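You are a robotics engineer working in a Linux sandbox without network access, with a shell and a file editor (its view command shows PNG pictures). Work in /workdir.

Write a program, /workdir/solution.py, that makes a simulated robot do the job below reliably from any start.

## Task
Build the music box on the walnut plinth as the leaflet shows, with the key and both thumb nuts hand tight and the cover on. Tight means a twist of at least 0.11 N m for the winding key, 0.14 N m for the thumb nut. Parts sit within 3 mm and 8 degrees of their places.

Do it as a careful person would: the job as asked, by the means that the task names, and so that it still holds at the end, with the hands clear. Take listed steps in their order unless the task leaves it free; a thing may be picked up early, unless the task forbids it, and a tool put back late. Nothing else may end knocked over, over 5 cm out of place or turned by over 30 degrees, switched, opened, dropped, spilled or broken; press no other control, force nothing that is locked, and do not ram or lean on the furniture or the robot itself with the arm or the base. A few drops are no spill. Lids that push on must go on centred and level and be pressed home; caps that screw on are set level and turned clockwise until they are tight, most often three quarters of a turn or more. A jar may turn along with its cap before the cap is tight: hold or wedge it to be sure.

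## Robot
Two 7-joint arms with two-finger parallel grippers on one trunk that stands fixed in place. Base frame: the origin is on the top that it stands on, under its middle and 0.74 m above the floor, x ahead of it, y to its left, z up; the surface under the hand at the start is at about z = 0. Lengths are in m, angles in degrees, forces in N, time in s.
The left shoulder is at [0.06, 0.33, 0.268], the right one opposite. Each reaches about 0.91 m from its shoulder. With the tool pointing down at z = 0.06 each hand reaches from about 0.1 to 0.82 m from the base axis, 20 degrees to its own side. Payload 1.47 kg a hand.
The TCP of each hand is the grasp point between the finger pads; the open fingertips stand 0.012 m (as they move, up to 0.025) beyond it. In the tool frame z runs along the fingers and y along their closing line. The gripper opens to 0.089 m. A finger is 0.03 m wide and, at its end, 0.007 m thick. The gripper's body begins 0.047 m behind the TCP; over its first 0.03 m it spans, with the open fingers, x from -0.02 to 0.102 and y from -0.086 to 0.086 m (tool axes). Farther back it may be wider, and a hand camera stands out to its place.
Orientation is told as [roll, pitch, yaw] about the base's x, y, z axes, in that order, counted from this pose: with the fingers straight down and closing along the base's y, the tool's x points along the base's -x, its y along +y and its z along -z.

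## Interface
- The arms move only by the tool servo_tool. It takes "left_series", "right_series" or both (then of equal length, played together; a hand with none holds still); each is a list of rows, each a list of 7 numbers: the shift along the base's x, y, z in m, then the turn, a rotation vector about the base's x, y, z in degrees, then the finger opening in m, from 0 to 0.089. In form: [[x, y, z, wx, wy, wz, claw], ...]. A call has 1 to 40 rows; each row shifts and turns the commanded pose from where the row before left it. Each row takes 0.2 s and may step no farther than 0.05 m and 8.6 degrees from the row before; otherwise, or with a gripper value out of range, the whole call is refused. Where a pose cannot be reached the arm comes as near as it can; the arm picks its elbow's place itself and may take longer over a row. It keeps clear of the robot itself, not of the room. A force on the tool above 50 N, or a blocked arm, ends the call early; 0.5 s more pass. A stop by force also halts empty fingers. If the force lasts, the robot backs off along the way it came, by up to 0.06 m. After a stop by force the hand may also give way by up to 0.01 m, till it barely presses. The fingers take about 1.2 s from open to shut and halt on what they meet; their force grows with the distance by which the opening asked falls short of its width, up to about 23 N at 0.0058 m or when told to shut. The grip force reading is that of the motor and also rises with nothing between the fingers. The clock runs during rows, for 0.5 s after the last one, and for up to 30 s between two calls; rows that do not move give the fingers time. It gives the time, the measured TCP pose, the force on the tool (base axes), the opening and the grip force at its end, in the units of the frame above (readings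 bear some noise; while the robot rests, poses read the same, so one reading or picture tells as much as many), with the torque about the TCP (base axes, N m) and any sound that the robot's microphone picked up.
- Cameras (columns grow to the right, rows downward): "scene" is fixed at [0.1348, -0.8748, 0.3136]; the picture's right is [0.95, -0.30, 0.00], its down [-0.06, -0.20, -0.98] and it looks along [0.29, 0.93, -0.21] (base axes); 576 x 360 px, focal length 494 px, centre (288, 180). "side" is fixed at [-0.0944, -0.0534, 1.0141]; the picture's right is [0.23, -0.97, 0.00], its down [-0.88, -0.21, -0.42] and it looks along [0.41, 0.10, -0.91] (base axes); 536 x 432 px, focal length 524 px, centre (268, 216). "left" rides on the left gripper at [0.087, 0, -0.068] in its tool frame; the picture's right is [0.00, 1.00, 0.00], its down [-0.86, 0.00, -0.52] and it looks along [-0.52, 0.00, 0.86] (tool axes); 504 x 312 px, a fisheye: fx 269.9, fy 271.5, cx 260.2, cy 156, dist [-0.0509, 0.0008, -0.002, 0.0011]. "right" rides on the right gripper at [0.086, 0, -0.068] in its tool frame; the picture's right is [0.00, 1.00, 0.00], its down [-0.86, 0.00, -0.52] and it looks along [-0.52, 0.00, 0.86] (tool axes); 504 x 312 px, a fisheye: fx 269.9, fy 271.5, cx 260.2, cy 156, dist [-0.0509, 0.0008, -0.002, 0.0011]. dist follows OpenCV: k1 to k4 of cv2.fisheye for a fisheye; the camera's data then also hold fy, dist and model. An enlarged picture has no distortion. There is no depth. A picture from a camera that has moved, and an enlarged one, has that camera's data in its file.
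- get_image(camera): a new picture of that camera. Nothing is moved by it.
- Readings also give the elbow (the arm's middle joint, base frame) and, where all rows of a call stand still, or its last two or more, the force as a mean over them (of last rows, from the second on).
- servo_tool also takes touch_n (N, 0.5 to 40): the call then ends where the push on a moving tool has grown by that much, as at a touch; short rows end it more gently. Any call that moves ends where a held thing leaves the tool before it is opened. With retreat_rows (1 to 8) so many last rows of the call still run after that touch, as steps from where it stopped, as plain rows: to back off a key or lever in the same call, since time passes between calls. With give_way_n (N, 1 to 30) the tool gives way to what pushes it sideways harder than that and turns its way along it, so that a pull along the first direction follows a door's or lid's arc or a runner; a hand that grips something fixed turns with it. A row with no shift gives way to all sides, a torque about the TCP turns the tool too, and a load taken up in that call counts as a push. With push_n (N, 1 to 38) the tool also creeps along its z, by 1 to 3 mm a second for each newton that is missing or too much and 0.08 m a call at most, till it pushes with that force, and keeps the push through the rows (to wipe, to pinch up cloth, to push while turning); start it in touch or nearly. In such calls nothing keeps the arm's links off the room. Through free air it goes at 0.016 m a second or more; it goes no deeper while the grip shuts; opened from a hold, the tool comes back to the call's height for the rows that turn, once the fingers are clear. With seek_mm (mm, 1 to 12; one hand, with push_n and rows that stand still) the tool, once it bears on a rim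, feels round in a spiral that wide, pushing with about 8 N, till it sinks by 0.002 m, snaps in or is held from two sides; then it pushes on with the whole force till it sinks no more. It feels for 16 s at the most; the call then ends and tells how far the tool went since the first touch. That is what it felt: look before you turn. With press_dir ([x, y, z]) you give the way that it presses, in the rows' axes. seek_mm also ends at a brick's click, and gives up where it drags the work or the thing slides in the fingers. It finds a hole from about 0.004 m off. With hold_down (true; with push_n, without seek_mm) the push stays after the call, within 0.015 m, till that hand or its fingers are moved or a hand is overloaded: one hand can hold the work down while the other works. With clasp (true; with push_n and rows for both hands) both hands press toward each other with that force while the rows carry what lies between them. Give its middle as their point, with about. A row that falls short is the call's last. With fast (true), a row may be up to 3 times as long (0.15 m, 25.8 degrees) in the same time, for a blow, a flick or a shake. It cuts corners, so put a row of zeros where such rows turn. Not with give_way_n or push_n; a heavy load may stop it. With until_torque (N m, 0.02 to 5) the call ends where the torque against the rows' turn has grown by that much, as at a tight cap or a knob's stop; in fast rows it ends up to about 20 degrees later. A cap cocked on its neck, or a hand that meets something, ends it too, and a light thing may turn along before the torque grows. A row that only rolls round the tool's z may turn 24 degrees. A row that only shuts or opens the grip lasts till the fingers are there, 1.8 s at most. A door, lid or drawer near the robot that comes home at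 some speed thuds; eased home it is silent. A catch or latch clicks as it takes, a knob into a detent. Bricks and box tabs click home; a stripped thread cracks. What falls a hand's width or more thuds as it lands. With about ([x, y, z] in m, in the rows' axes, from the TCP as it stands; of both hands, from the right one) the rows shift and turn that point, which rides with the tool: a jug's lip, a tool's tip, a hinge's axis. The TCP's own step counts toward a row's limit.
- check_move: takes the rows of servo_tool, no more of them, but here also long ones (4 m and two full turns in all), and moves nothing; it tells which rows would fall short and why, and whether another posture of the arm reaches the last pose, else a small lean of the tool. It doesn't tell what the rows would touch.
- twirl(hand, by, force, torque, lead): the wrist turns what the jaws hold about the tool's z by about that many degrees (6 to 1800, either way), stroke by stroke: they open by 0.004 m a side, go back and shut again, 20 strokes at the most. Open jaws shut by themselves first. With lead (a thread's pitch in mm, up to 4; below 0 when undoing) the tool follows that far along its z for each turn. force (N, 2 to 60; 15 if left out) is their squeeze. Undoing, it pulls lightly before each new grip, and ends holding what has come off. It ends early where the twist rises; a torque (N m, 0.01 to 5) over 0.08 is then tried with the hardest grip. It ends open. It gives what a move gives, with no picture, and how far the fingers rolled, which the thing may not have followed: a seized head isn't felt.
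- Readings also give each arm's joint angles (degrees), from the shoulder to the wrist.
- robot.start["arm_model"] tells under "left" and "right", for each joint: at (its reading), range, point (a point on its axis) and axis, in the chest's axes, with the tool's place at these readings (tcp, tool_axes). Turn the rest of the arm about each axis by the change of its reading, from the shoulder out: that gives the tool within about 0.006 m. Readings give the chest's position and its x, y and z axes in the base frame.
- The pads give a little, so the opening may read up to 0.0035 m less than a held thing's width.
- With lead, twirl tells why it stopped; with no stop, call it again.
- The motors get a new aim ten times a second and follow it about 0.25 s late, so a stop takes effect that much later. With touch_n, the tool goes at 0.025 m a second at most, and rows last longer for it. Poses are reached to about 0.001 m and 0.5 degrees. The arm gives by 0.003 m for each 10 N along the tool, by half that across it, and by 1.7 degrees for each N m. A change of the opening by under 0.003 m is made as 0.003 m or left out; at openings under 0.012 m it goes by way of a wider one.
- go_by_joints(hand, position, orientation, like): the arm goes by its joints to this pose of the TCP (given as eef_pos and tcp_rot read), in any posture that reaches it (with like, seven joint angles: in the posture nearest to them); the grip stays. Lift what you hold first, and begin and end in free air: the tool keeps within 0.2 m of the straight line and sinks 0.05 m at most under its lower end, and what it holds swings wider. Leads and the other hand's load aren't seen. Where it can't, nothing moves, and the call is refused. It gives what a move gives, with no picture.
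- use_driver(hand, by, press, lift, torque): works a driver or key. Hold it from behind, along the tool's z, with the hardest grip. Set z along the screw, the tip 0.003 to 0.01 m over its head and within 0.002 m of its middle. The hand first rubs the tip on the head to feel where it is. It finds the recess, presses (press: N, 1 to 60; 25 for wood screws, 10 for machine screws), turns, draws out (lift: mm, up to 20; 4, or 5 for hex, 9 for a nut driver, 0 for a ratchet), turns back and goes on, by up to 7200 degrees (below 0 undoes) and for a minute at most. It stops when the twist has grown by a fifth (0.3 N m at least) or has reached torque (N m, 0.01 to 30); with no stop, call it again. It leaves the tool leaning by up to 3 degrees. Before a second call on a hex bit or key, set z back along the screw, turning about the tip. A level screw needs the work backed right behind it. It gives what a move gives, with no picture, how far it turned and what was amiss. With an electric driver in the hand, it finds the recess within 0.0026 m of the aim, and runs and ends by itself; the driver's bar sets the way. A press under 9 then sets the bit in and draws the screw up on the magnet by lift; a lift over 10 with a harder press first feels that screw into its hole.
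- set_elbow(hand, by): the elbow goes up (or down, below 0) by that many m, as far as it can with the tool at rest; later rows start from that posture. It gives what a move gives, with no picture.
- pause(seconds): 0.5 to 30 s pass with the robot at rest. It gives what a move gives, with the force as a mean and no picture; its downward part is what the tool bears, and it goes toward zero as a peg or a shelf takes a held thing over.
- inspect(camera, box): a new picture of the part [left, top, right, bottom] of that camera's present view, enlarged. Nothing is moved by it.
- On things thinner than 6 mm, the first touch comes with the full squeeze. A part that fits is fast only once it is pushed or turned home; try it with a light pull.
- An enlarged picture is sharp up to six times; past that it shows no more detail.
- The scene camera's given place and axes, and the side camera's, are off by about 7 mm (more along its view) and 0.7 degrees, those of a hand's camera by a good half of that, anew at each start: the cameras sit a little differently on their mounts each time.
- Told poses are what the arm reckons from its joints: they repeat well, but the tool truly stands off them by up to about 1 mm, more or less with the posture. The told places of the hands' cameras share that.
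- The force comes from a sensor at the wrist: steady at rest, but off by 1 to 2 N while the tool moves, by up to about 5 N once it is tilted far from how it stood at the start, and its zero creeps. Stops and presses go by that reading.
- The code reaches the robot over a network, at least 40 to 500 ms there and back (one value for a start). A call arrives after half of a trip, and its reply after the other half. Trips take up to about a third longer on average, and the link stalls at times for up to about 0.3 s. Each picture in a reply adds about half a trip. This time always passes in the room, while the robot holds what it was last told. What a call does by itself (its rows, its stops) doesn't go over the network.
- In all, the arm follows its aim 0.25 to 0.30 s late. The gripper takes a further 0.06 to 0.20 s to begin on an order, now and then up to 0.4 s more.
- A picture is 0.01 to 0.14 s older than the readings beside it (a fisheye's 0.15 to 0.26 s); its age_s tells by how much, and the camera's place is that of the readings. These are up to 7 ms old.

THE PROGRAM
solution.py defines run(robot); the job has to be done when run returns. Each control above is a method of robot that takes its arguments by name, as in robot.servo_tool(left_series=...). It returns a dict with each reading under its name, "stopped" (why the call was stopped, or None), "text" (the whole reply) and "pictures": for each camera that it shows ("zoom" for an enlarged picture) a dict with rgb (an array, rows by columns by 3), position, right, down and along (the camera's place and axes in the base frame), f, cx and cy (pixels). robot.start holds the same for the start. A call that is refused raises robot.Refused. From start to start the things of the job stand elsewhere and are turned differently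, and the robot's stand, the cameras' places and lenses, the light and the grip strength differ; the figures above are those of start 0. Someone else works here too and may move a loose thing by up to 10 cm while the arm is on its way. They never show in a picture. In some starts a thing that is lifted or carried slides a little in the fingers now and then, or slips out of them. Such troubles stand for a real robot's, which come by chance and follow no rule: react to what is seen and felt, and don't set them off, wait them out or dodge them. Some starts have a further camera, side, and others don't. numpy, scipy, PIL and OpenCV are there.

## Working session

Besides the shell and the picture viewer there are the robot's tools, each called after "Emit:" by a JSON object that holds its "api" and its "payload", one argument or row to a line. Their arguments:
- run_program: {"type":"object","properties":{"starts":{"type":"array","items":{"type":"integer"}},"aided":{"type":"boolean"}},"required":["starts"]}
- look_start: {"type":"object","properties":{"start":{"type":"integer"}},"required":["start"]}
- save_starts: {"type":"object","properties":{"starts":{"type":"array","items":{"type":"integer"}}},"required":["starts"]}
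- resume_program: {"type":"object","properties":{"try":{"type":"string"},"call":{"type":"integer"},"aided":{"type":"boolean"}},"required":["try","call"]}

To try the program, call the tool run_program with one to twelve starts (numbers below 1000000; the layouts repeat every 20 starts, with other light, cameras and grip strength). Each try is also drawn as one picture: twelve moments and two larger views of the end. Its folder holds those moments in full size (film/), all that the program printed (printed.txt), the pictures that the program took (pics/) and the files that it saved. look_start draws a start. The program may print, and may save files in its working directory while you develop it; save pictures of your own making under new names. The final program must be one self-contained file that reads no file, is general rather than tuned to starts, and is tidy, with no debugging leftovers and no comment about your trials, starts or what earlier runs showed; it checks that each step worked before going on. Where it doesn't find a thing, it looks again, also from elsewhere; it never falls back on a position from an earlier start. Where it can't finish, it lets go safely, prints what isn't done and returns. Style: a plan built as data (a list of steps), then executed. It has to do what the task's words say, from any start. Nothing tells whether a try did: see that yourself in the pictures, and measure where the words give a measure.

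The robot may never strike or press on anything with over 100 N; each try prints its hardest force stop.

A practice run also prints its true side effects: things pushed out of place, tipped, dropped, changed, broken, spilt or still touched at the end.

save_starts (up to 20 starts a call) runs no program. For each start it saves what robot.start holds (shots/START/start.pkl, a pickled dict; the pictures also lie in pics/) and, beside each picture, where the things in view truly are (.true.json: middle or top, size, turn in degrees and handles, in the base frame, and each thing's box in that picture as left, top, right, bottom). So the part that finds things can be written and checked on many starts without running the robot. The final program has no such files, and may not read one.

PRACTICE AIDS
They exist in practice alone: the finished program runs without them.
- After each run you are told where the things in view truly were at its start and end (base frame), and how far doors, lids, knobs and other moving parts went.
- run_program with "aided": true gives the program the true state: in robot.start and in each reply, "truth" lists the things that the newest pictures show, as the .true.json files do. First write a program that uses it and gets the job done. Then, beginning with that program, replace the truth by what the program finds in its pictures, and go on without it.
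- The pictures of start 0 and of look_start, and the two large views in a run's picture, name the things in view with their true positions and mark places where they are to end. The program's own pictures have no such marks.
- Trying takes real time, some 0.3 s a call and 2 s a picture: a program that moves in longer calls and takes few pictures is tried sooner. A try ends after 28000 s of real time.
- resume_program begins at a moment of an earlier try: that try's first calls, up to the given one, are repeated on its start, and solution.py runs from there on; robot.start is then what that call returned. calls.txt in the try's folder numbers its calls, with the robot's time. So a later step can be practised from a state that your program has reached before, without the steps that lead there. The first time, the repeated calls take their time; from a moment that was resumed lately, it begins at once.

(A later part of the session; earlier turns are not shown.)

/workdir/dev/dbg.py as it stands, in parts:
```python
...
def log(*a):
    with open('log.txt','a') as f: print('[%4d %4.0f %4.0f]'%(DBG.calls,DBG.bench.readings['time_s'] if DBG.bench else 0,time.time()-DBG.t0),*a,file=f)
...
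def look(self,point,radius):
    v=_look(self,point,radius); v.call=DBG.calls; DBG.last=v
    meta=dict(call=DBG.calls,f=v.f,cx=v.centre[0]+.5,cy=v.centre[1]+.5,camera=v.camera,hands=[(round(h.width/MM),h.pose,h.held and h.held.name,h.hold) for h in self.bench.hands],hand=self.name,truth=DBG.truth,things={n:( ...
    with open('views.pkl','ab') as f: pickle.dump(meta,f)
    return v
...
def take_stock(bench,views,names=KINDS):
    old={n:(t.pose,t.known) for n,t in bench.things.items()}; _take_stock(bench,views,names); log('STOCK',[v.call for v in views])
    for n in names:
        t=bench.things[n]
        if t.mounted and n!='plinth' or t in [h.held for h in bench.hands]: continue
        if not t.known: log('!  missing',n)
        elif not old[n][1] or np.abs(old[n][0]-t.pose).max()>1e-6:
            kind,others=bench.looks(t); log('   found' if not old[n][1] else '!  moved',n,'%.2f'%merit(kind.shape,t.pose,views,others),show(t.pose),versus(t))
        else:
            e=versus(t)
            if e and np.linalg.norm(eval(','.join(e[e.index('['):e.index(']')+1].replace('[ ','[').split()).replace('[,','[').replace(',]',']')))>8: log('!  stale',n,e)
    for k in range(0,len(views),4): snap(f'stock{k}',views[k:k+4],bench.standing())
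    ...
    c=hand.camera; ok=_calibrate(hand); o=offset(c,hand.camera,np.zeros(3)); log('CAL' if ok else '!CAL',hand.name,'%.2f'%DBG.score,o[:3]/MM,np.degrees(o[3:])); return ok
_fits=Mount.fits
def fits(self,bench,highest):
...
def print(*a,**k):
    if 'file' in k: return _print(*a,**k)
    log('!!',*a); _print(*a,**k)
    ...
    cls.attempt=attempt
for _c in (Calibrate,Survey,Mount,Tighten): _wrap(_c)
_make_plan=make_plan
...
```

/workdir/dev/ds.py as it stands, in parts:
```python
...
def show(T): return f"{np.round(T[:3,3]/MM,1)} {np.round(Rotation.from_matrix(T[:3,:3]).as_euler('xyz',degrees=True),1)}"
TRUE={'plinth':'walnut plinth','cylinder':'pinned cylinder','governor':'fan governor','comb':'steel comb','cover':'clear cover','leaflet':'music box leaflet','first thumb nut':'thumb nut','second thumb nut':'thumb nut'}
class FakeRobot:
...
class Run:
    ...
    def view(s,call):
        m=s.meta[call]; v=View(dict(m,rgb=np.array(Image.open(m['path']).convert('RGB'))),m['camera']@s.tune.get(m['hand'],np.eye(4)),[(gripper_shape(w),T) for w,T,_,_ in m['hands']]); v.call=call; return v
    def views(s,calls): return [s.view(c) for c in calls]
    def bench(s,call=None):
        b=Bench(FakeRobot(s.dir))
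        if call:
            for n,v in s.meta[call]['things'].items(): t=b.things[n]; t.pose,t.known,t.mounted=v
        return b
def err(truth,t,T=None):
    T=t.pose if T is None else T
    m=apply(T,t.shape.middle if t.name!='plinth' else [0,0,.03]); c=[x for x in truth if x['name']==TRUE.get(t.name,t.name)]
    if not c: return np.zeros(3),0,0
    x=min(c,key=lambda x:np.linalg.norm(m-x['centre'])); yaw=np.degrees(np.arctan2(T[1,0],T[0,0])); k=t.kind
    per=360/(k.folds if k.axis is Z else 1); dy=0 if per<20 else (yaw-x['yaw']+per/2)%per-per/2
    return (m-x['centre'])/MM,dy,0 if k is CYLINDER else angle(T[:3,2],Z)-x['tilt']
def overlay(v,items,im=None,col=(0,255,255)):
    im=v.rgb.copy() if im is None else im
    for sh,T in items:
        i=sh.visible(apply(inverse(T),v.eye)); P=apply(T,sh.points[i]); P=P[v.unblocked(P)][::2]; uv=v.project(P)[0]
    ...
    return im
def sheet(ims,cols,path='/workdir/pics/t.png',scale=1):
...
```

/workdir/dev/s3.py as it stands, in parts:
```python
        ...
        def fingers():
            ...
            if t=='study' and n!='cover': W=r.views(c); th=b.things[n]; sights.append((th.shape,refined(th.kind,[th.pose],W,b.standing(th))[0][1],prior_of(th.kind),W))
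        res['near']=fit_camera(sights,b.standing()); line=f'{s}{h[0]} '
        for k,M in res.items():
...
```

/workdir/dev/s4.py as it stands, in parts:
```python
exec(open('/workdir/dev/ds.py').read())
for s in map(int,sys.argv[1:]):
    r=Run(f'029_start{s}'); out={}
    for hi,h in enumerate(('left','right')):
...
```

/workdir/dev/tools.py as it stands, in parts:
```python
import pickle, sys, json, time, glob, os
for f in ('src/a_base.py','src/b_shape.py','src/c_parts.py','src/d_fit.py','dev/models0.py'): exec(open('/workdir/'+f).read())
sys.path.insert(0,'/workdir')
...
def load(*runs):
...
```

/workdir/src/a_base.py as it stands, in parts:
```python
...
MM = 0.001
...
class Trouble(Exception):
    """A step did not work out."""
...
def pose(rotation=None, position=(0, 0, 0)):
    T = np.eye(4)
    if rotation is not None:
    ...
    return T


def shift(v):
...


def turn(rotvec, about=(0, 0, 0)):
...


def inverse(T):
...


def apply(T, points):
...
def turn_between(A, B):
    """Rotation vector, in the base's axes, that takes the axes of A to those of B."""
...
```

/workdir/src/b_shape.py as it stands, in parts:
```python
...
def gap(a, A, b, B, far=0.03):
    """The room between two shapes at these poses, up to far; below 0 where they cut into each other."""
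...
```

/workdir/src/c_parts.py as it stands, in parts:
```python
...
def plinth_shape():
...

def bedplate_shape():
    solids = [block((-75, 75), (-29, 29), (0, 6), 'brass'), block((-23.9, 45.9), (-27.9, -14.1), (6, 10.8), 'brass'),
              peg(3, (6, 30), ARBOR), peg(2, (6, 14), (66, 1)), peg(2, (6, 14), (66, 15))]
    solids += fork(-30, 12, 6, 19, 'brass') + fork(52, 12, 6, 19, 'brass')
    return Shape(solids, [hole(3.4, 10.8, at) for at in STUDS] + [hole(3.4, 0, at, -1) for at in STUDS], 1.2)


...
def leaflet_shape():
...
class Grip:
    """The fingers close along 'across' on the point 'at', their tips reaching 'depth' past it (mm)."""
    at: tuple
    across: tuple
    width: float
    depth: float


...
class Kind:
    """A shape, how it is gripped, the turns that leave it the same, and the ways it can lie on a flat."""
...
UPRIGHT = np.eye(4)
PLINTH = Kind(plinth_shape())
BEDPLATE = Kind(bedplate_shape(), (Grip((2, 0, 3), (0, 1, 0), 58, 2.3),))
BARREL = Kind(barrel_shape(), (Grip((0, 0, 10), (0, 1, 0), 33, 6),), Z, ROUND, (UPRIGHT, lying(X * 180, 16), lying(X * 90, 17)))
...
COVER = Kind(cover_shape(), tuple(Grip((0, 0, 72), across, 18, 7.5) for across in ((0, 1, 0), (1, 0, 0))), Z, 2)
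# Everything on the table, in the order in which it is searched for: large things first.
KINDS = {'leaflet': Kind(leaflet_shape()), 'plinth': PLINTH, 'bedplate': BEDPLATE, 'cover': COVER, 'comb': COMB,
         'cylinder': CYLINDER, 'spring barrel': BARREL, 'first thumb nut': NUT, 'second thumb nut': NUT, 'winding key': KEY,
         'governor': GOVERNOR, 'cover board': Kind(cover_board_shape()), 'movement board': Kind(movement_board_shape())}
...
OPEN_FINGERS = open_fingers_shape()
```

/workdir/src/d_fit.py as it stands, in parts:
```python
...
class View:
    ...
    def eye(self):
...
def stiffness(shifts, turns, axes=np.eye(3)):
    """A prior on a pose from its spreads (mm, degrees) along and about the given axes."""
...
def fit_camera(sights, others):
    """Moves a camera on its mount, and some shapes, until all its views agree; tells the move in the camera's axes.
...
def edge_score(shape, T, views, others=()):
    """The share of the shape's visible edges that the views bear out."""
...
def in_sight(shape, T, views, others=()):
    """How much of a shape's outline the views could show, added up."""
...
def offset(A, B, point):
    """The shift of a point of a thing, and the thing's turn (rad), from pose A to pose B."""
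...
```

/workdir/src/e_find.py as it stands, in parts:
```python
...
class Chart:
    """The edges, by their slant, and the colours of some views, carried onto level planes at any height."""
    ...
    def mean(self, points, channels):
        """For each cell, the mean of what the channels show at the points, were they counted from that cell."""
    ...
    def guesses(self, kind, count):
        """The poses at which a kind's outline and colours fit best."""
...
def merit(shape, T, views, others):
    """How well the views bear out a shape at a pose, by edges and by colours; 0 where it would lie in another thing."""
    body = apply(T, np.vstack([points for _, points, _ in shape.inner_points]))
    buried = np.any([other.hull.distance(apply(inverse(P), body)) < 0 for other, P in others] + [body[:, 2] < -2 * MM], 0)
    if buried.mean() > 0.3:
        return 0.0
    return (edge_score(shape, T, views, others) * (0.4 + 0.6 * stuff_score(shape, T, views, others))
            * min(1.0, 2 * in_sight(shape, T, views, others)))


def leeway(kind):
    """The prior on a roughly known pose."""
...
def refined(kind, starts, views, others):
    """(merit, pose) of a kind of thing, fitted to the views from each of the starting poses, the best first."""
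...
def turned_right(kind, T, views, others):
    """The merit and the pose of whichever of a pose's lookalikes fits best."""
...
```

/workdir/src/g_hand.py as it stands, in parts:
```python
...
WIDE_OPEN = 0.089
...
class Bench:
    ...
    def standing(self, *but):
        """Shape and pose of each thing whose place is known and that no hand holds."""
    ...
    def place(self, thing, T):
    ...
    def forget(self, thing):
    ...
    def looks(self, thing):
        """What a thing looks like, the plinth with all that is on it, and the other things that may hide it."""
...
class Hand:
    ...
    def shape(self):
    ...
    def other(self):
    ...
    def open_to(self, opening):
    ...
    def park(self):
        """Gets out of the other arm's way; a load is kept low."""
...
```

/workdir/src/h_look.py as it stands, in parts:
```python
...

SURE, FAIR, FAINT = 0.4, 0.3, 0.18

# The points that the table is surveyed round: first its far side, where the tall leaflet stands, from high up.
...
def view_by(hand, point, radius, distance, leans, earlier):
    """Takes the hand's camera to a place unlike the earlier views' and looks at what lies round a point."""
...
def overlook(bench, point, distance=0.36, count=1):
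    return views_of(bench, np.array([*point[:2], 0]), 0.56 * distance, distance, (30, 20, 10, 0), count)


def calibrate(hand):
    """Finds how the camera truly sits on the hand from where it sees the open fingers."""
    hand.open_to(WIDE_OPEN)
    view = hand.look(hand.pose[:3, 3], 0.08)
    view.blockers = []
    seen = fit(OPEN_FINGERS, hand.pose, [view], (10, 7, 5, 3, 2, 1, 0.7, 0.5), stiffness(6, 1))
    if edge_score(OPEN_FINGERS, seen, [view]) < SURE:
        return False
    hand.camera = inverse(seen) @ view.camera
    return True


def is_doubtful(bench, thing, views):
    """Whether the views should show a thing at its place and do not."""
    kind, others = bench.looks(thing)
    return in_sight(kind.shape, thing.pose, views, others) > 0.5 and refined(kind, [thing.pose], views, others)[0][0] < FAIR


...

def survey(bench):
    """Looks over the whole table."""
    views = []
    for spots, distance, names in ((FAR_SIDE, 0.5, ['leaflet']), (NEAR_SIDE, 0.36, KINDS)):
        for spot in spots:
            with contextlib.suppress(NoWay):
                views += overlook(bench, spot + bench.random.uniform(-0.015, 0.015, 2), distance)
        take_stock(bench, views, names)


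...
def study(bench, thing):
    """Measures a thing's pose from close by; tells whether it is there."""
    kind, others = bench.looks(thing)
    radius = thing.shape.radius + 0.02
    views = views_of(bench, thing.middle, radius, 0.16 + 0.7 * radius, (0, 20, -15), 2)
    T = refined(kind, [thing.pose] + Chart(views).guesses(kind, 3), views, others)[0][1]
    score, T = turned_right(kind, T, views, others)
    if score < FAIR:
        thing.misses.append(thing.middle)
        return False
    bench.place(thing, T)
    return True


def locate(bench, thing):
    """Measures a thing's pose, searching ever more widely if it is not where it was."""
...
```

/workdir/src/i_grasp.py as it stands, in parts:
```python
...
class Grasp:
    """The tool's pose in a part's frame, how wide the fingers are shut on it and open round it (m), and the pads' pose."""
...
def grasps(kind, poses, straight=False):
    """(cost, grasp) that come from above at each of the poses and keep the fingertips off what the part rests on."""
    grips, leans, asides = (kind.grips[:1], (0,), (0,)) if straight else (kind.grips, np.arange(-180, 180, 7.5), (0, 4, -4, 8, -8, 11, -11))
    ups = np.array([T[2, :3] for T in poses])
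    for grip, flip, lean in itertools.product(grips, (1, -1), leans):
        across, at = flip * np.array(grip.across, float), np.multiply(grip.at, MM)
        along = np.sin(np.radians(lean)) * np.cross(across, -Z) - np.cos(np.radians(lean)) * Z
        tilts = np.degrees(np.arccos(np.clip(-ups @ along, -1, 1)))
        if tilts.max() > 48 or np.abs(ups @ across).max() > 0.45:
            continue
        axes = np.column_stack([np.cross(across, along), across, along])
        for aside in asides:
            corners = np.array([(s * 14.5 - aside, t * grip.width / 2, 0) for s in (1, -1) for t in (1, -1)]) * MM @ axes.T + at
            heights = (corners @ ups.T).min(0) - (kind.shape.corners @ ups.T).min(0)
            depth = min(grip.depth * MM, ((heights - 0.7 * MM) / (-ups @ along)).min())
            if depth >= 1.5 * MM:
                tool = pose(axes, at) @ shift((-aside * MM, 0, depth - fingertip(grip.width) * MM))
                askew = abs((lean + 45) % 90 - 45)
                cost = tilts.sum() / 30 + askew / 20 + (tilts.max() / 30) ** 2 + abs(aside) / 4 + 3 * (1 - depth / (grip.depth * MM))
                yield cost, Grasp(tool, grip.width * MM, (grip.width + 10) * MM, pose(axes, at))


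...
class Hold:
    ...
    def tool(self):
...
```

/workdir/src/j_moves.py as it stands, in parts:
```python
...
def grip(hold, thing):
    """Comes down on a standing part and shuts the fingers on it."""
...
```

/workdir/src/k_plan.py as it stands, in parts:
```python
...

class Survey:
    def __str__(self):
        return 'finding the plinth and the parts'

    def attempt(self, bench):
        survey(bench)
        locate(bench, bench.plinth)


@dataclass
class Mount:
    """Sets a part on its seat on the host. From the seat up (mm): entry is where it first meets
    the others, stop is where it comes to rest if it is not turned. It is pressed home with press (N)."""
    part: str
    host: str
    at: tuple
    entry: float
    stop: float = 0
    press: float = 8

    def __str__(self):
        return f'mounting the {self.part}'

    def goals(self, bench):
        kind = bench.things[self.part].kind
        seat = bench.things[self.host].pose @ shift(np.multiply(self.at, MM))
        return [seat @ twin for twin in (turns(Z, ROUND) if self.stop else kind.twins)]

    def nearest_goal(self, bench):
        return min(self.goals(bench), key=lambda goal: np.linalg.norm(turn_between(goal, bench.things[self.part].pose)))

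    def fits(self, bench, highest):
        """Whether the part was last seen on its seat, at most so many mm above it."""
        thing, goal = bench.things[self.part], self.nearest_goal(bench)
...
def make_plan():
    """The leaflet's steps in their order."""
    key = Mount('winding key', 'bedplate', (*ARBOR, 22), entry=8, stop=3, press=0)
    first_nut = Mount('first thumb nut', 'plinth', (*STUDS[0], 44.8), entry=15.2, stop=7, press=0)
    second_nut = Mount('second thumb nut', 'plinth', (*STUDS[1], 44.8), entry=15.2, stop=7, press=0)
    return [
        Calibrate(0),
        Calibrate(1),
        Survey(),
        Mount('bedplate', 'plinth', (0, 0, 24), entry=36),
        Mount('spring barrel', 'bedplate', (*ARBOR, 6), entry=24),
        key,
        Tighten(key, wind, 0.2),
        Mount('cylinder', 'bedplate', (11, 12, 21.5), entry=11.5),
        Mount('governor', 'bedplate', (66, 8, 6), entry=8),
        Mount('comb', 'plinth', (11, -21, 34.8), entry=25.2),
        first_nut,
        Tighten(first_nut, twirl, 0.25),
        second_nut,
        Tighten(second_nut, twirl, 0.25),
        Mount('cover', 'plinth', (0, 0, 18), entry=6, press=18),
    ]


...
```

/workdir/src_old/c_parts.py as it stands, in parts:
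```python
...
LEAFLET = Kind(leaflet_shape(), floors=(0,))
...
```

View /workdir/start0/pics/000_side.png

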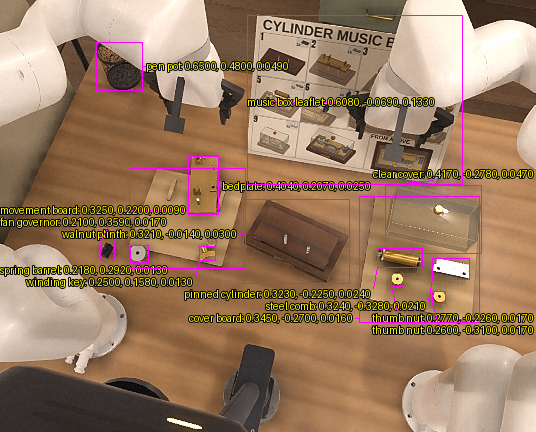

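```bash
cd /workdir; cat > dev/s5.py <<'EOF'
exec(open('/workdir/dev/ds.py').read())
for s in map(int,sys.argv[1:]):
    r=Run(f'029_start{s}')
    for hi,h in enumerate(('left','right')):
        c0=sorted(r.meta)[hi]; tool=r.meta[c0]['hands'][hi][1]
        mine=[(t,n,c) for t,n,c in r.sets[1:] if r.meta[c[0]]['hand']==h]
        if not mine: continue
        cal=inverse(r.meta[mine[0][2][0]]['hands'][hi][1])@r.meta[mine[0][2][0]]['camera']
        line=f'{s}{h[0]} '
        for W in (0,1,10,40):
            v=r.view(c0); v.blockers=[]; v.camera=tool@cal; sights=[(OPEN_FINGERS,tool,stiffness(1e-3,1e-3),[v]*W)]
            b=r.bench(mine[-1][2][0]); V=r.views([x for t,n,c in mine if n in('bedplate','spring barrel','comb','first thumb nut') for x in c])
            M=np.eye(4)
            if W:
                for t in b.things.values():
                    oth=b.standing(t)
                    if t.name not in('leaflet','cover') and in_sight(t.shape,t.pose,V,oth)>1:
                        m,T=refined(t.kind,[t.pose],V,oth)[0]; sights.append((t.shape,T,leeway(t.kind),V))
                M=fit_camera(sights,b.standing())
            dz=[];ms=[]
            for t,n,c in mine:
                if t=='study' and n not in('cover','plinth'):
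                    U=r.views(c); th=b.things[n]
                    for u in U: u.camera=u.camera@M
                    m,T=refined(th.kind,[th.pose],U,b.standing(th))[0]; d=err(r.truth,th,T)[0]
                    if np.linalg.norm(d)<5: dz.append(d[2]); ms.append(m)
            line+=f"| {W}: fing {edge_score(OPEN_FINGERS,tool,[v]):.2f} dz {np.mean(dz):4.1f} m {np.mean(ms):.2f} "
        print(line,flush=True)
EOF
(python3 dev/s5.py 100 101 102 103 104 105 > /tmp/a.txt &  python3 dev/s5.py 106 108 111 113 116 119 > /tmp/b.txt; wait); cat /tmp/a.txt /tmp/b.txt
```

```text
100l | 0: fing 0.63 dz -0.7 m 0.61 | 1: fing 0.50 dz  0.0 m 0.61 | 10: fing 0.61 dz -0.1 m 0.61 | 40: fing 0.62 dz -0.1 m 0.60 
100r | 0: fing 0.63 dz -1.5 m 0.56 | 1: fing 0.27 dz -0.1 m 0.57 | 10: fing 0.58 dz -0.5 m 0.51 | 40: fing 0.60 dz -0.5 m 0.53 
101l | 0: fing 0.55 dz -0.7 m 0.59 | 1: fing 0.53 dz -0.3 m 0.63 | 10: fing 0.55 dz -0.3 m 0.63 | 40: fing 0.55 dz -0.3 m 0.63 
101r | 0: fing 0.60 dz -0.5 m 0.63 | 1: fing 0.58 dz -0.3 m 0.64 | 10: fing 0.60 dz -0.4 m 0.64 | 40: fing 0.60 dz -0.4 m 0.64 
102l | 0: fing 0.69 dz -0.3 m 0.55 | 1: fing 0.59 dz  0.3 m 0.57 | 10: fing 0.67 dz -0.0 m 0.57 | 40: fing 0.69 dz -0.1 m 0.57 
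102r | 0: fing 0.52 dz -1.5 m 0.56 | 1: fing 0.50 dz -0.4 m 0.64 | 10: fing 0.51 dz -0.6 m 0.63 | 40: fing 0.51 dz -0.6 m 0.64 
103l | 0: fing 0.57 dz  0.2 m 0.55 | 1: fing 0.53 dz  0.5 m 0.55 | 10: fing 0.56 dz  0.5 m 0.55 | 40: fing 0.57 dz  0.5 m 0.55 
103r | 0: fing 0.59 dz -0.5 m 0.59 | 1: fing 0.48 dz -0.4 m 0.58 | 10: fing 0.58 dz -0.2 m 0.57 | 40: fing 0.59 dz -0.1 m 0.57 
104l | 0: fing 0.58 dz -1.1 m 0.55 | 1: fing 0.54 dz  0.2 m 0.59 | 10: fing 0.57 dz  0.2 m 0.59 | 40: fing 0.57 dz  0.1 m 0.59 
104r | 0: fing 0.60 dz -1.3 m 0.62 | 1: fing 0.47 dz -0.0 m 0.65 | 10: fing 0.59 dz -0.4 m 0.63 | 40: fing 0.60 dz -0.4 m 0.62 
105l | 0: fing 0.65 dz -0.4 m 0.64 | 1: fing 0.63 dz -0.3 m 0.64 | 10: fing 0.66 dz -0.3 m 0.64 | 40: fing 0.66 dz -0.2 m 0.64 
105r | 0: fing 0.60 dz -2.3 m 0.58 | 1: fing 0.51 dz -0.0 m 0.57 | 10: fing 0.58 dz -0.3 m 0.55 | 40: fing 0.58 dz -0.3 m 0.55 
106l | 0: fing 0.73 dz -0.5 m 0.64 | 1: fing 0.66 dz -0.4 m 0.63 | 10: fing 0.71 dz -0.3 m 0.64 | 40: fing 0.72 dz -0.3 m 0.64 
106r | 0: fing 0.60 dz -0.4 m 0.59 | 1: fing 0.49 dz  0.0 m 0.58 | 10: fing 0.59 dz -0.0 m 0.57 | 40: fing 0.59 dz -0.1 m 0.57 
108l | 0: fing 0.58 dz -1.0 m 0.55 | 1: fing 0.39 dz  0.5 m 0.63 | 10: fing 0.57 dz -0.2 m 0.62 | 40: fing 0.57 dz -0.2 m 0.62 
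108r | 0: fing 0.46 dz  2.2 m 0.46 | 1: fing 0.66 dz -0.3 m 0.64 | 10: fing 0.70 dz -0.4 m 0.65 | 40: fing 0.70 dz -0.4 m 0.64 
111l | 0: fing 0.71 dz  0.2 m 0.62 | 1: fing 0.51 dz  0.7 m 0.62 | 10: fing 0.67 dz  0.3 m 0.62 | 40: fing 0.70 dz  0.3 m 0.62 
113l | 0: fing 0.58 dz -0.6 m 0.59 | 1: fing 0.51 dz  0.2 m 0.59 | 10: fing 0.57 dz  0.0 m 0.60 | 40: fing 0.58 dz  0.0 m 0.60 
113r | 0: fing 0.59 dz -0.7 m 0.70 | 1: fing 0.55 dz -0.1 m 0.70 | 10: fing 0.59 dz -0.2 m 0.70 | 40: fing 0.59 dz -0.2 m 0.70 
116l | 0: fing 0.66 dz -0.0 m 0.50 | 1: fing 0.62 dz -0.3 m 0.61 | 10: fing 0.65 dz -0.3 m 0.61 | 40: fing 0.66 dz -0.3 m 0.61 
116r | 0: fing 0.70 dz -1.3 m 0.61 | 1: fing 0.47 dz  0.3 m 0.61 | 10: fing 0.68 dz -0.5 m 0.61 | 40: fing 0.69 dz -0.5 m 0.62 
119l | 0: fing 0.70 dz -0.8 m 0.62 | 1: fing 0.61 dz -0.3 m 0.63 | 10: fing 0.69 dz -0.2 m 0.63 | 40: fing 0.70 dz -0.2 m 0.63 
119r | 0: fing 0.55 dz -1.5 m 0.51 | 1: fing 0.53 dz -0.3 m 0.57 | 10: fing 0.55 dz -0.3 m 0.57 | 40: fing 0.55 dz -0.2 m 0.57 
```

```bash
cd /workdir; python3 - <<'EOF'
import re
def sub(path, a, b, n=1):
    s=open(path).read(); assert s.count(a)>=1, (path,a); open(path,'w').write(s.replace(a,b) if n==0 else s.replace(a,b,n))

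# grips with a cost
sub('src/c_parts.py','''    """The fingers close along 'across' on the point 'at', their tips reaching 'depth' past it (mm)."""
    at: tuple
    across: tuple
    width: float
    depth: float
''','''    """The fingers close along 'across' on the point 'at', their tips reaching 'depth' past it (mm); a poor grip has a cost."""
    at: tuple
    across: tuple
    width: float
    depth: float
    cost: float = 0
''')
sub('src/c_parts.py',"BEDPLATE = Kind(bedplate_shape(), (Grip((2, 0, 3), (0, 1, 0), 58, 2.3),))",
 "BEDPLATE = Kind(bedplate_shape(), tuple(Grip((2 + x, 0, 3), (0, 1, 0), 58, 2.3, abs(x) / 4) for x in (0, 26, -26, 48, -48)))")
sub('src/i_grasp.py',"yield cost, Grasp(tool,","yield cost + grip.cost, Grasp(tool,")

sub('src/e_find.py','''    """How well the views bear out a shape at a pose, by edges and by colours; 0 where it would lie in another thing."""''',
'''    """How well the views bear out a shape at a pose, by edges and by colours; 0 where it would float or lie in a thing."""''')
sub('src/e_find.py','''    if buried.mean() > 0.3:
''','''    afloat = apply(T, shape.corners)[:, 2].min() > 0.025 and all(gap(shape, T, other, P) > 9 * MM for other, P in others)
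    if buried.mean() > 0.3 or afloat:
''')

s=open('src/h_look.py').read()
a=s.index('def is_doubtful'); b=s.index('def survey(')
s=s[:a]+'''def tune(hand, point):
    """Corrects the camera's place on the hand until its views of the things round a point, from far and near, agree."""
    bench, views = hand.bench, []
    hand.other.park()
    for radius, distance, leans in ((0.2, 0.36, FROM_ABOVE), (0.1, 0.22, FROM_ASIDE)) * 3:
        views.append(view_by(hand, point, radius, distance, leans, views))
    sights = [(OPEN_FINGERS, hand.pose, stiffness(1e-3, 1e-3), [view_of_fingers(hand)] * 10)]
    for thing in bench.things.values():
        others = bench.standing(thing)
        if thing.known and thing.kind not in (LEAFLET, COVER) and in_sight(thing.shape, thing.pose, views, others) > 1:
            score, T = refined(thing.kind, [thing.pose], views, others)[0]
            sights += [(thing.shape, T, leeway(thing.kind), views)] * bool(score > FAINT)
    moved = fit_camera(sights, bench.standing())
    if len(sights) < 3 or np.linalg.norm(turn_between(np.eye(4), moved)) > 2.5:
        return False
    hand.camera = hand.camera @ moved
    return True


def still_there(bench, thing, views):
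    """False if the views should show a thing at its place and do not. Where they show it well, its pose is corrected."""
    kind, others = bench.looks(thing)
    if in_sight(kind.shape, thing.pose, views, others) < 0.9:
        return True
    score, T = refined(kind, [thing.pose], views, others)[0]
    if score > SURE and not thing.mounted:
        bench.place(thing, T)
    return score > FAIR


def take_stock(bench, views, names=KINDS):
    """Searches the views for the things whose places are unknown or doubtful."""
    chart, held = Chart(views), [hand.held for hand in bench.hands]
    things = [t for t in map(bench.things.get, names) if t not in held and (t is bench.plinth or not t.mounted)]
    sought = [(t, t.known) for t in things if not (t.known and still_there(bench, t, views))]
    for thing, was_known in sought:
        bench.forget(thing)
        kind, others = bench.looks(thing)
        options = [(FAINT, None)]
        if was_known:
            options = [(max(FAIR, refined(kind, [thing.pose], views, others)[0][0] + 0.1), thing.pose)]
        for _, T in refined(kind, chart.guesses(kind, 8), views, others)[:3]:
            score, T = turned_right(kind, T, views, others)
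            middle = apply(T, thing.shape.middle)
            if not was_known or np.linalg.norm(middle - thing.middle) < 0.16:
                options.append((score * 0.6 ** sum(np.linalg.norm(middle - miss) < 0.012 for miss in thing.misses), T))
        T = max(options, key=lambda option: option[0])[1]
        if T is not None:
            bench.place(thing, T)


'''+s[b:]
s=s.replace('''def calibrate(hand):
    """Finds how the camera truly sits on the hand from where it sees the open fingers."""
    hand.open_to(WIDE_OPEN)
    view = hand.look(hand.pose[:3, 3], 0.08)
    view.blockers = []
''','''def view_of_fingers(hand):
    hand.open_to(WIDE_OPEN)
    view = hand.look(hand.pose[:3, 3], 0.08)
    view.blockers = []
    return view


def calibrate(hand):
    """Finds how the camera truly sits on the hand from where it sees the open fingers."""
    view = view_of_fingers(hand)
''')
s=s.replace("distance, (30, 20, 10, 0), count)","distance, FROM_ABOVE, count)").replace("0.7 * radius, (0, 20, -15), 2)","0.7 * radius, FROM_ASIDE, 2)")
s=s.replace('''SURE, FAIR, FAINT = 0.4, 0.3, 0.18
''','''SURE, FAIR, FAINT = 0.4, 0.28, 0.18

# The leans of the tool, the best first, with which its slanted camera looks straight down or from the side.
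FROM_ABOVE, FROM_ASIDE = (30, 20, 10, 0), (0, 20, -15)
''')
open('src/h_look.py','w').write(s)

sub('src/c_parts.py',"PLINTH = Kind(plinth_shape())\n","LEAFLET = Kind(leaflet_shape())\nPLINTH = Kind(plinth_shape())\n")
sub('src/c_parts.py',"'leaflet': Kind(leaflet_shape()),","'leaflet': LEAFLET,")

sub('src/k_plan.py','''class Survey:
    def __str__(self):
        return 'finding the plinth and the parts'

    def attempt(self, bench):
        survey(bench)
        locate(bench, bench.plinth)
''','''class Survey:
    def __str__(self):
        return 'finding the plinth and the parts'

    def attempt(self, bench):
        survey(bench)
        if not bench.plinth.known:
            raise Trouble('the plinth is not found')


@dataclass
class Tune:
    hand: int

    def __str__(self):
        return f'tuning the {("left", "right")[self.hand]} camera'

    def attempt(self, bench):
        hand = bench.hands[self.hand]
        parts = [t.middle for t in bench.things.values() if t.known and t.kind.grips and t.kind is not COVER]
        spot = min(parts + [bench.plinth.middle], key=lambda p: np.linalg.norm(p - (0.3, 0.18 * hand.side, 0)))
        if not tune(hand, spot):
            survey(bench)
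            raise Trouble('its views do not agree')


class Measure:
    def __str__(self):
        return 'measuring the plinth'

    def attempt(self, bench):
        locate(bench, bench.plinth)
''')
sub('src/k_plan.py',"        Survey(),\n","        Survey(),\n        Tune(0),\n        Tune(1),\n        Measure(),\n")
sub('dev/dbg.py',"(Calibrate,Survey,Mount,Tighten)","(Calibrate,Survey,Tune,Measure,Mount,Tighten)")
sub('dev/dbg.py',"_fits=Mount.fits","""_tune=tune
def tune(hand,point):
    c=hand.camera; ok=_tune(hand,point); o=offset(np.eye(4),inverse(c)@hand.camera,np.zeros(3)); log('TUNE' if ok else '!TUNE',hand.name,o[:3]/MM,np.degrees(o[3:])); return ok
_fits=Mount.fits""")
sub('dev/dbg.py',"elif not old[n][1] or np.abs(old[n][0]-t.pose).max()>1e-6:","elif not old[n][1] or np.linalg.norm(apply(old[n][0],t.shape.middle)-t.middle)>0.004:")
EOF
cat > dev/s6.py <<'EOF'
exec(open('/workdir/dev/ds.py').read())
for s in map(int,sys.argv[1:]):
    r=Run(f'029_start{s}'); b=r.bench(); calls=r.sets[0][2]; V=r.views(calls); t0=time.time()
    truth=r.meta[calls[-1]]['truth']
    take_stock(b,V[:2],['leaflet']); take_stock(b,V); out=[]
    def report(tag,V,truth):
        out=[]
        for n,t in b.things.items():
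            d,dy,dt=err(truth,t)
            if not t.known: out.append(f'{n} MISSING')
            elif np.linalg.norm(d[:2])>(8 if n=='leaflet' else 4) or abs(d[2])>5 or abs(dy)>6 : out.append(f'{n} {np.round(d)} yaw {dy:.0f} m {merit(t.shape,t.pose,V,b.standing(t)):.2f}')
        if out or tag=='survey': print(s,tag,'%.0fs'%(time.time()-t0),out,flush=True)
    report('survey',V,truth)
    for t,n,c in r.sets[1:]:
        if t=='round': V=r.views(c); take_stock(b,V); report('round '+n,V,r.meta[c[-1]]['truth'])
    print(s,'total %.0fs'%(time.time()-t0))
EOF
export OMP_NUM_THREADS=1 OPENBLAS_NUM_THREADS=1; (timeout 570 python3 dev/s6.py 100 101 102 103 104 105 > /tmp/a.txt 2>&1 &  timeout 570 python3 dev/s6.py 106 108 111 113 116 119 > /tmp/b.txt 2>&1; wait); cat /tmp/a.txt /tmp/b.txt | cut -c1-400
```

```text
100 survey 68s ['leaflet [110.   6.  -1.] yaw -0 m 0.31', 'spring barrel [ 445. -138.   14.] yaw 0 m 0.50', 'governor [-1.  1.  8.] yaw 1 m 0.40']
100 round bedplate 71s ['leaflet [110.   6.  -1.] yaw -0 m 0.02', 'spring barrel [ 445. -138.   14.] yaw 0 m 0.01', 'governor [-1.  1.  8.] yaw 1 m 0.08']
100 round spring barrel 75s ['leaflet [110.   6.  -1.] yaw -0 m 0.00', 'spring barrel [ 445. -138.   14.] yaw 0 m 0.00', 'governor [-1.  1.  8.] yaw 1 m 0.21']
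100 round comb 76s ['leaflet [110.   6.  -1.] yaw -0 m 0.00', 'spring barrel [ 445. -138.   14.] yaw 0 m 0.00', 'governor [-1.  1.  8.] yaw 1 m 0.00']
100 round first thumb nut 77s ['leaflet [110.   6.  -1.] yaw -0 m 0.00', 'comb [-1.  3.  5.] yaw -1 m 0.51', 'spring barrel [ 445. -138.   14.] yaw 0 m 0.00', 'governor [-1.  1.  8.] yaw 1 m 0.00']
100 total 77s
101 survey 70s ['spring barrel [ 1.  1. 12.] yaw 0 m 0.41', 'cover board [-0.  1. -0.] yaw 180 m 0.39']
101 round bedplate 76s ['spring barrel [ 1.  1. 12.] yaw 0 m 0.04', 'cover board [-0.  1. -0.] yaw 180 m 0.00']
101 round spring barrel 76s ['spring barrel [-1.  0.  9.] yaw 0 m 0.49', 'cover board [-0.  1. -0.] yaw 180 m 0.00']
101 round comb 77s ['spring barrel [-1.  0.  9.] yaw 0 m 0.00', 'first thumb nut [ 3. -4. 13.] yaw 0 m 0.49', 'cover board [ 0.  1. -1.] yaw 180 m 0.41']
101 round first thumb nut 78s ['spring barrel [-1.  0.  9.] yaw 0 m 0.00', 'cover board [ 0.  1. -1.] yaw 180 m 0.40']
101 total 78s
102 survey 63s ['spring barrel [ 421. -505.   20.] yaw 0 m 0.69', 'second thumb nut [262. -41.  33.] yaw 0 m 0.62', 'governor [ 0.  0. 10.] yaw 0 m 0.33', 'movement board MISSING']
102 round bedplate 65s ['spring barrel [ 421. -505.   20.] yaw 0 m 0.00', 'second thumb nut [262. -41.  33.] yaw 0 m 0.00', 'winding key [-2. -0. -6.] yaw 1 m 0.00', 'governor [ 0.  0. 10.] yaw 0 m 0.17']
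102 round spring barrel 71s ['spring barrel [ 421. -505.   20.] yaw 0 m 0.00', 'second thumb nut [262. -41.  33.] yaw 0 m 0.00', 'winding key [-2. -0. -6.] yaw 1 m 0.00']
102 round comb 74s ['cover [ 0.  0. -5.] yaw -1 m 0.46', 'comb [-1. -0.  8.] yaw -0 m 0.50', 'spring barrel [ 421. -505.   20.] yaw 0 m 0.00', 'first thumb nut [-95. -57.  20.] yaw 0 m 0.36', 'second thumb nut [262. -41.  33.] yaw 0 m 0.00', 'winding key [-2. -0. -6.] yaw 1 m 0.00']
102 round first thumb nut 77s ['comb [ 0. -1.  7.] yaw 1 m 0.53', 'spring barrel [ 421. -505.   20.] yaw 0 m 0.00', 'first thumb nut [-0. -2. -8.] yaw 0 m 0.47', 'second thumb nut [262. -41.  33.] yaw 0 m 0.00', 'winding key [-2. -0. -6.] yaw 1 m 0.00']
102 total 77s
103 survey 63s ['governor [ 2. -3. -8.] yaw -57 m 0.18', 'cover board [264. 134.  -1.] yaw 95 m 0.33']
103 round bedplate 69s ['governor [ 2. -3. -8.] yaw -57 m 0.02', 'cover board [264. 134.  -1.] yaw 95 m 0.00']
103 round spring barrel 73s ['governor [ 2. -3. -8.] yaw -57 m 0.07', 'cover board [264. 134.  -1.] yaw 95 m 0.00']
103 round comb 74s ['second thumb nut [-1. -2.  9.] yaw 0 m 0.63', 'governor [ 2. -3. -8.] yaw -57 m 0.00', 'cover board [264. 134.  -1.] yaw 95 m 0.04']
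103 round first thumb nut 77s ['first thumb nut [-1. -2. -6.] yaw 0 m 0.64', 'governor [ 2. -3. -8.] yaw -57 m 0.00', 'cover board [264. 134.  -1.] yaw 95 m 0.11']
103 total 77s
104 survey 71s ['leaflet [  5. -53.  -1.] yaw -0 m 0.21']
104 round bedplate 74s ['leaflet [  5. -53.  -1.] yaw -0 m 0.14']
104 round spring barrel 77s ['leaflet [  5. -53.  -1.] yaw -0 m 0.00']
104 round comb 78s ['leaflet [  5. -53.  -1.] yaw -0 m 0.00', 'second thumb nut [-2. -2. 12.] yaw 0 m 0.41']
104 round first thumb nut 79s ['leaflet [  5. -53.  -1.] yaw -0 m 0.08', 'comb [-3. -3. -7.] yaw 1 m 0.54', 'cylinder [-2. -1. -8.] yaw 1 m 0.45', 'second thumb nut [-1. -1. -6.] yaw 0 m 0.57']
104 total 79s
105 survey 68s ['cover [-1. -2. -7.] yaw 0 m 0.42', 'comb [-3. -1.  0.] yaw 180 m 0.41', 'cylinder MISSING']
105 round bedplate 71s ['cover [-1. -2. -7.] yaw 0 m 0.00', 'comb [-3. -1.  0.] yaw 180 m 0.00', 'cylinder MISSING', 'spring barrel [ 3. -1.  6.] yaw 0 m 0.41']
105 round spring barrel 74s ['cover [-1. -2. -7.] yaw 0 m 0.00', 'comb [-3. -1.  0.] yaw 180 m 0.00', 'cylinder [101. 482.  -0.] yaw 168 m 0.28']
105 round comb 77s ['cover [-1. -3. -6.] yaw -0 m 0.40', 'comb [-3. -1.  0.] yaw 180 m 0.16', 'cylinder [101. 482.  -0.] yaw 168 m 0.00', 'first thumb nut [-3. -3.  5.] yaw 0 m 0.44']
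105 round first thumb nut 87s ['cover [-1. -3. -6.] yaw -0 m 0.06', 'comb [-3. -1.  0.] yaw 180 m 0.04', 'cylinder [101. 482.  -0.] yaw 168 m 0.00', 'first thumb nut [-3. -3.  5.] yaw 0 m 0.08']
105 total 87s
106 survey 69s ['leaflet [ -1. -34.  -1.] yaw -0 m 0.27', 'governor [ 0. -1. -6.] yaw 0 m 0.37']
106 round bedplate 74s ['leaflet [ -1. -34.  -1.] yaw -0 m 0.00', 'governor [ 0. -1. -6.] yaw 0 m 0.17']
106 round spring barrel 75s ['leaflet [ -1. -34.  -1.] yaw -0 m 0.00', 'governor [ -5.  -1. -15.] yaw -0 m 0.47']
106 round comb 79s ['leaflet [ -1. -34.  -1.] yaw -0 m 0.02', 'first thumb nut [-2.  1. -7.] yaw 0 m 0.77', 'governor [ -5.  -1. -15.] yaw -0 m 0.00']
106 round first thumb nut 79s ['leaflet [ -1. -34.  -1.] yaw -0 m 0.01', 'first thumb nut [ -2.  -5. -10.] yaw 0 m 0.69', 'governor [ -5.  -1. -15.] yaw -0 m 0.00']
106 total 79s
108 survey 68s ['first thumb nut [0. 1. 5.] yaw 0 m 0.41', 'governor [-0.  0. -6.] yaw -1 m 0.31']
108 round bedplate 68s ['first thumb nut [0. 1. 5.] yaw 0 m 0.00', 'governor [-0.  0. -6.] yaw -1 m 0.09']
108 round spring barrel 74s ['spring barrel [-1.  0.  8.] yaw 0 m 0.53', 'first thumb nut [0. 1. 5.] yaw 0 m 0.00', 'governor [-0.  0. -6.] yaw -1 m 0.11']
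108 round comb 80s ['comb [146. -61.  11.] yaw -99 m 0.50', 'spring barrel [-1.  0.  8.] yaw 0 m 0.00', 'governor [-0.  0. -6.] yaw -1 m 0.00']
108 round first thumb nut 84s ['comb [146. -61.  11.] yaw -99 m 0.00', 'spring barrel [-1.  0.  8.] yaw 0 m 0.00', 'governor [-0.  0. -6.] yaw -1 m 0.00']
108 total 84s
111 survey 62s ['leaflet [ 40. -22.  -1.] yaw 0 m 0.13', 'comb MISSING', 'second thumb nut MISSING']
111 round bedplate 71s ['leaflet [ 40. -22.  -1.] yaw 0 m 0.00', 'comb [-246.  739.   -8.] yaw -134 m 0.30', 'second thumb nut MISSING']
111 round spring barrel 77s ['leaflet [ 40. -22.  -1.] yaw 0 m 0.00', 'comb [-246.  739.   -8.] yaw -134 m 0.15', 'second thumb nut MISSING']
111 round comb 80s ['leaflet [ 40. -22.  -1.] yaw 0 m 0.00', 'comb [-246.  739.   -8.] yaw -134 m 0.00', 'first thumb nut [-2. -4. 17.] yaw 0 m 0.70', 'second thumb nut [0. 1. 6.] yaw 0 m 0.71']
111 round first thumb nut 83s ['leaflet [ 40. -22.  -1.] yaw 0 m 0.03', 'comb [-246.  739.   -8.] yaw -134 m 0.00']
111 total 83s
113 survey 68s ['leaflet [114.  27.  -1.] yaw -180 m 0.27']
113 round bedplate 71s ['leaflet [114.  27.  -1.] yaw -180 m 0.00']
113 round spring barrel 72s ['leaflet [114.  27.  -1.] yaw -180 m 0.00']
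113 round comb 73s ['leaflet [114.  27.  -1.] yaw -180 m 0.00', 'cylinder [ 1.  4. -7.] yaw 0 m 0.52', 'first thumb nut [-3.  2. -5.] yaw 0 m 0.53', 'second thumb nut [-2. -0. -8.] yaw 0 m 0.58']
113 round first thumb nut 77s ['leaflet [114.  27.  -1.] yaw -180 m 0.00', 'cylinder [ 1.  4. -7.] yaw 0 m 0.21', 'first thumb nut [-0.  0. -6.] yaw 0 m 0.58', 'second thumb nut [ 1. -2. -7.] yaw 0 m 0.59']
113 total 77s
116 survey 66s ['governor [ 1.  1. -0.] yaw -40 m 0.46']
116 round bedplate 69s ['governor [ 1.  1. -0.] yaw -40 m 0.32']
116 round spring barrel 70s ['governor [ 1.  0. -2.] yaw -49 m 0.45']
116 round comb 70s ['governor [ 1.  0. -2.] yaw -49 m 0.00']
116 round first thumb nut 71s ['governor [ 1.  0. -2.] yaw -49 m 0.00']
116 total 71s
119 survey 74s ['leaflet MISSING']
119 round bedplate 81s ['leaflet MISSING', 'winding key [ 1. -1. -5.] yaw -2 m 0.45']
119 round spring barrel 86s ['leaflet MISSING', 'winding key [ 1. -1. -5.] yaw -2 m 0.00']
119 round comb 92s ['leaflet MISSING', 'winding key [ 1. -1. -5.] yaw -2 m 0.00']
119 round first thumb nut 104s ['leaflet MISSING', 'first thumb nut [ 0. -5. -7.] yaw 0 m 0.52', 'second thumb nut [-1. -2. -6.] yaw 0 m 0.60', 'winding key [ 1. -1. -5.] yaw -2 m 0.00']
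119 total 104s
```

```bash
cd /workdir; cat > dev/s7.py <<'EOF'
import json,glob,numpy as np,collections
R=collections.defaultdict(list); side=0
for s in range(20):
    out={}
    F=glob.glob(f'/workdir/shots/{s}/pics/*.true.json'); side+=any('side' in f for f in F)
    for f in F:
        for t in json.load(open(f))['things']: out[t['name'],tuple(t['centre'])]=t
    for t in out.values(): R[t['name']].append(t['centre']+[t.get('yaw',0)])
print(side)
for n,v in R.items(): v=np.array(v); print(n,len(v),v.min(0),v.max(0))
print(np.array(R['music box leaflet']).tolist())
EOF
python3 dev/s7.py
cat > dev/s8.py <<'EOF'
exec(open('/workdir/dev/ds.py').read())
ims=[]
for s in (100,113,119):
    r=Run(f'029_start{s}'); calls=r.sets[0][2]; V=r.views(calls); x=[t for t in r.truth if 'leaflet' in t['name']][0]; t=r.bench().things['leaflet']
    T=shift(np.array(x['centre']))@turn(Z*x['yaw'])@shift(-t.shape.middle)
    ims+=[overlay(v,[(t.shape,T)]) for v in (V[0],V[1],V[2],V[-1])]
sheet(ims,4,scale=0.5)
EOF
python3 dev/s8.py
```

```text
20
walnut plinth 20 [ 2.01e-01 -1.20e-01  3.00e-02 -1.12e+02] [ 3.27e-01  7.30e-02  3.00e-02 -8.40e+01]
bedplate 20 [ 1.86e-01  4.50e-02  2.30e-02 -1.57e+02] [4.04e-01 3.60e-01 3.20e-02 1.13e+02]
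spring barrel 20 [ 1.08e-01  1.67e-01  8.00e-03 -1.65e+02] [3.01e-01 3.88e-01 1.60e-02 1.34e+02]
pinned cylinder 20 [ 1.89e-01 -3.25e-01  1.10e-02 -1.74e+02] [ 3.91e-01 -8.60e-02  2.40e-02  1.78e+02]
fan governor 20 [ 4.00e-02  8.60e-02  7.00e-03 -1.27e+02] [2.94e-01 3.59e-01 2.50e-02 1.52e+02]
steel comb 20 [ 2.29e-01 -4.35e-01  2.10e-02 -9.50e+01] [ 3.35e-01 -2.42e-01  2.10e-02 -8.60e+01]
clear cover 20 [ 3.62e-01 -4.68e-01  4.30e-02 -1.79e+02] [ 4.76e-01 -2.40e-01  4.70e-02  1.71e+02]
winding key 20 [ 1.77e-01 -1.80e-02  5.00e-03 -1.45e+02] [4.04e-01 2.62e-01 1.90e-02 1.13e+02]
thumb nut 40 [ 1.80e-01 -4.23e-01  9.00e-03 -1.55e+02] [ 3.92e-01 -1.45e-01  1.70e-02  1.54e+02]
music box leaflet 20 [  0.505  -0.146   0.133 -93.   ] [  0.613   0.112   0.133 -86.   ]
movement board 20 [ 2.25e-01  1.20e-01  9.00e-03 -9.00e+01] [ 3.35e-01  3.29e-01  9.00e-03 -8.20e+01]
cover board 20 [ 2.55e-01 -3.78e-01  1.60e-02 -9.50e+01] [ 3.54e-01 -1.84e-01  1.60e-02 -8.60e+01]
pen pot 7 [ 5.5e-01  3.8e-01  4.9e-02 -7.0e+01] [ 6.5e-01  5.8e-01  4.9e-02 -7.0e+01]
tape measure 7 [ 5.5e-01 -6.2e-01  3.3e-02 -6.5e+01] [ 6.5e-01 -4.7e-01  3.3e-02 -6.5e+01]
[[0.608, -0.069, 0.133, -88.0], [0.596, -0.073, 0.133, -86.0], [0.539, -0.037, 0.133, -91.0], [0.505, -0.146, 0.133, -90.0], [0.587, 0.108, 0.133, -86.0], [0.601, -0.077, 0.133, -93.0], [0.547, -0.14, 0.133, -93.0], [0.595, 0.0, 0.133, -92.0], [0.601, 0.019, 0.133, -87.0], [0.56, -0.07, 0.133, -90.0], [0.556, -0.068, 0.133, -88.0], [0.542, -0.144, 0.133, -90.0], [0.593, 0.112, 0.133, -91.0], [0.613, 0.093, 0.133, -91.0], [0.589, -0.02, 0.133, -93.0], [0.59, 0.0, 0.133, -88.0], [0.566, 0.03, 0.133, -90.0], [0.605, 0.033, 0.133, -89.0], [0.604, -0.134, 0.133, -93.0], [0.546, -0.119, 0.133, -86.0]]
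```

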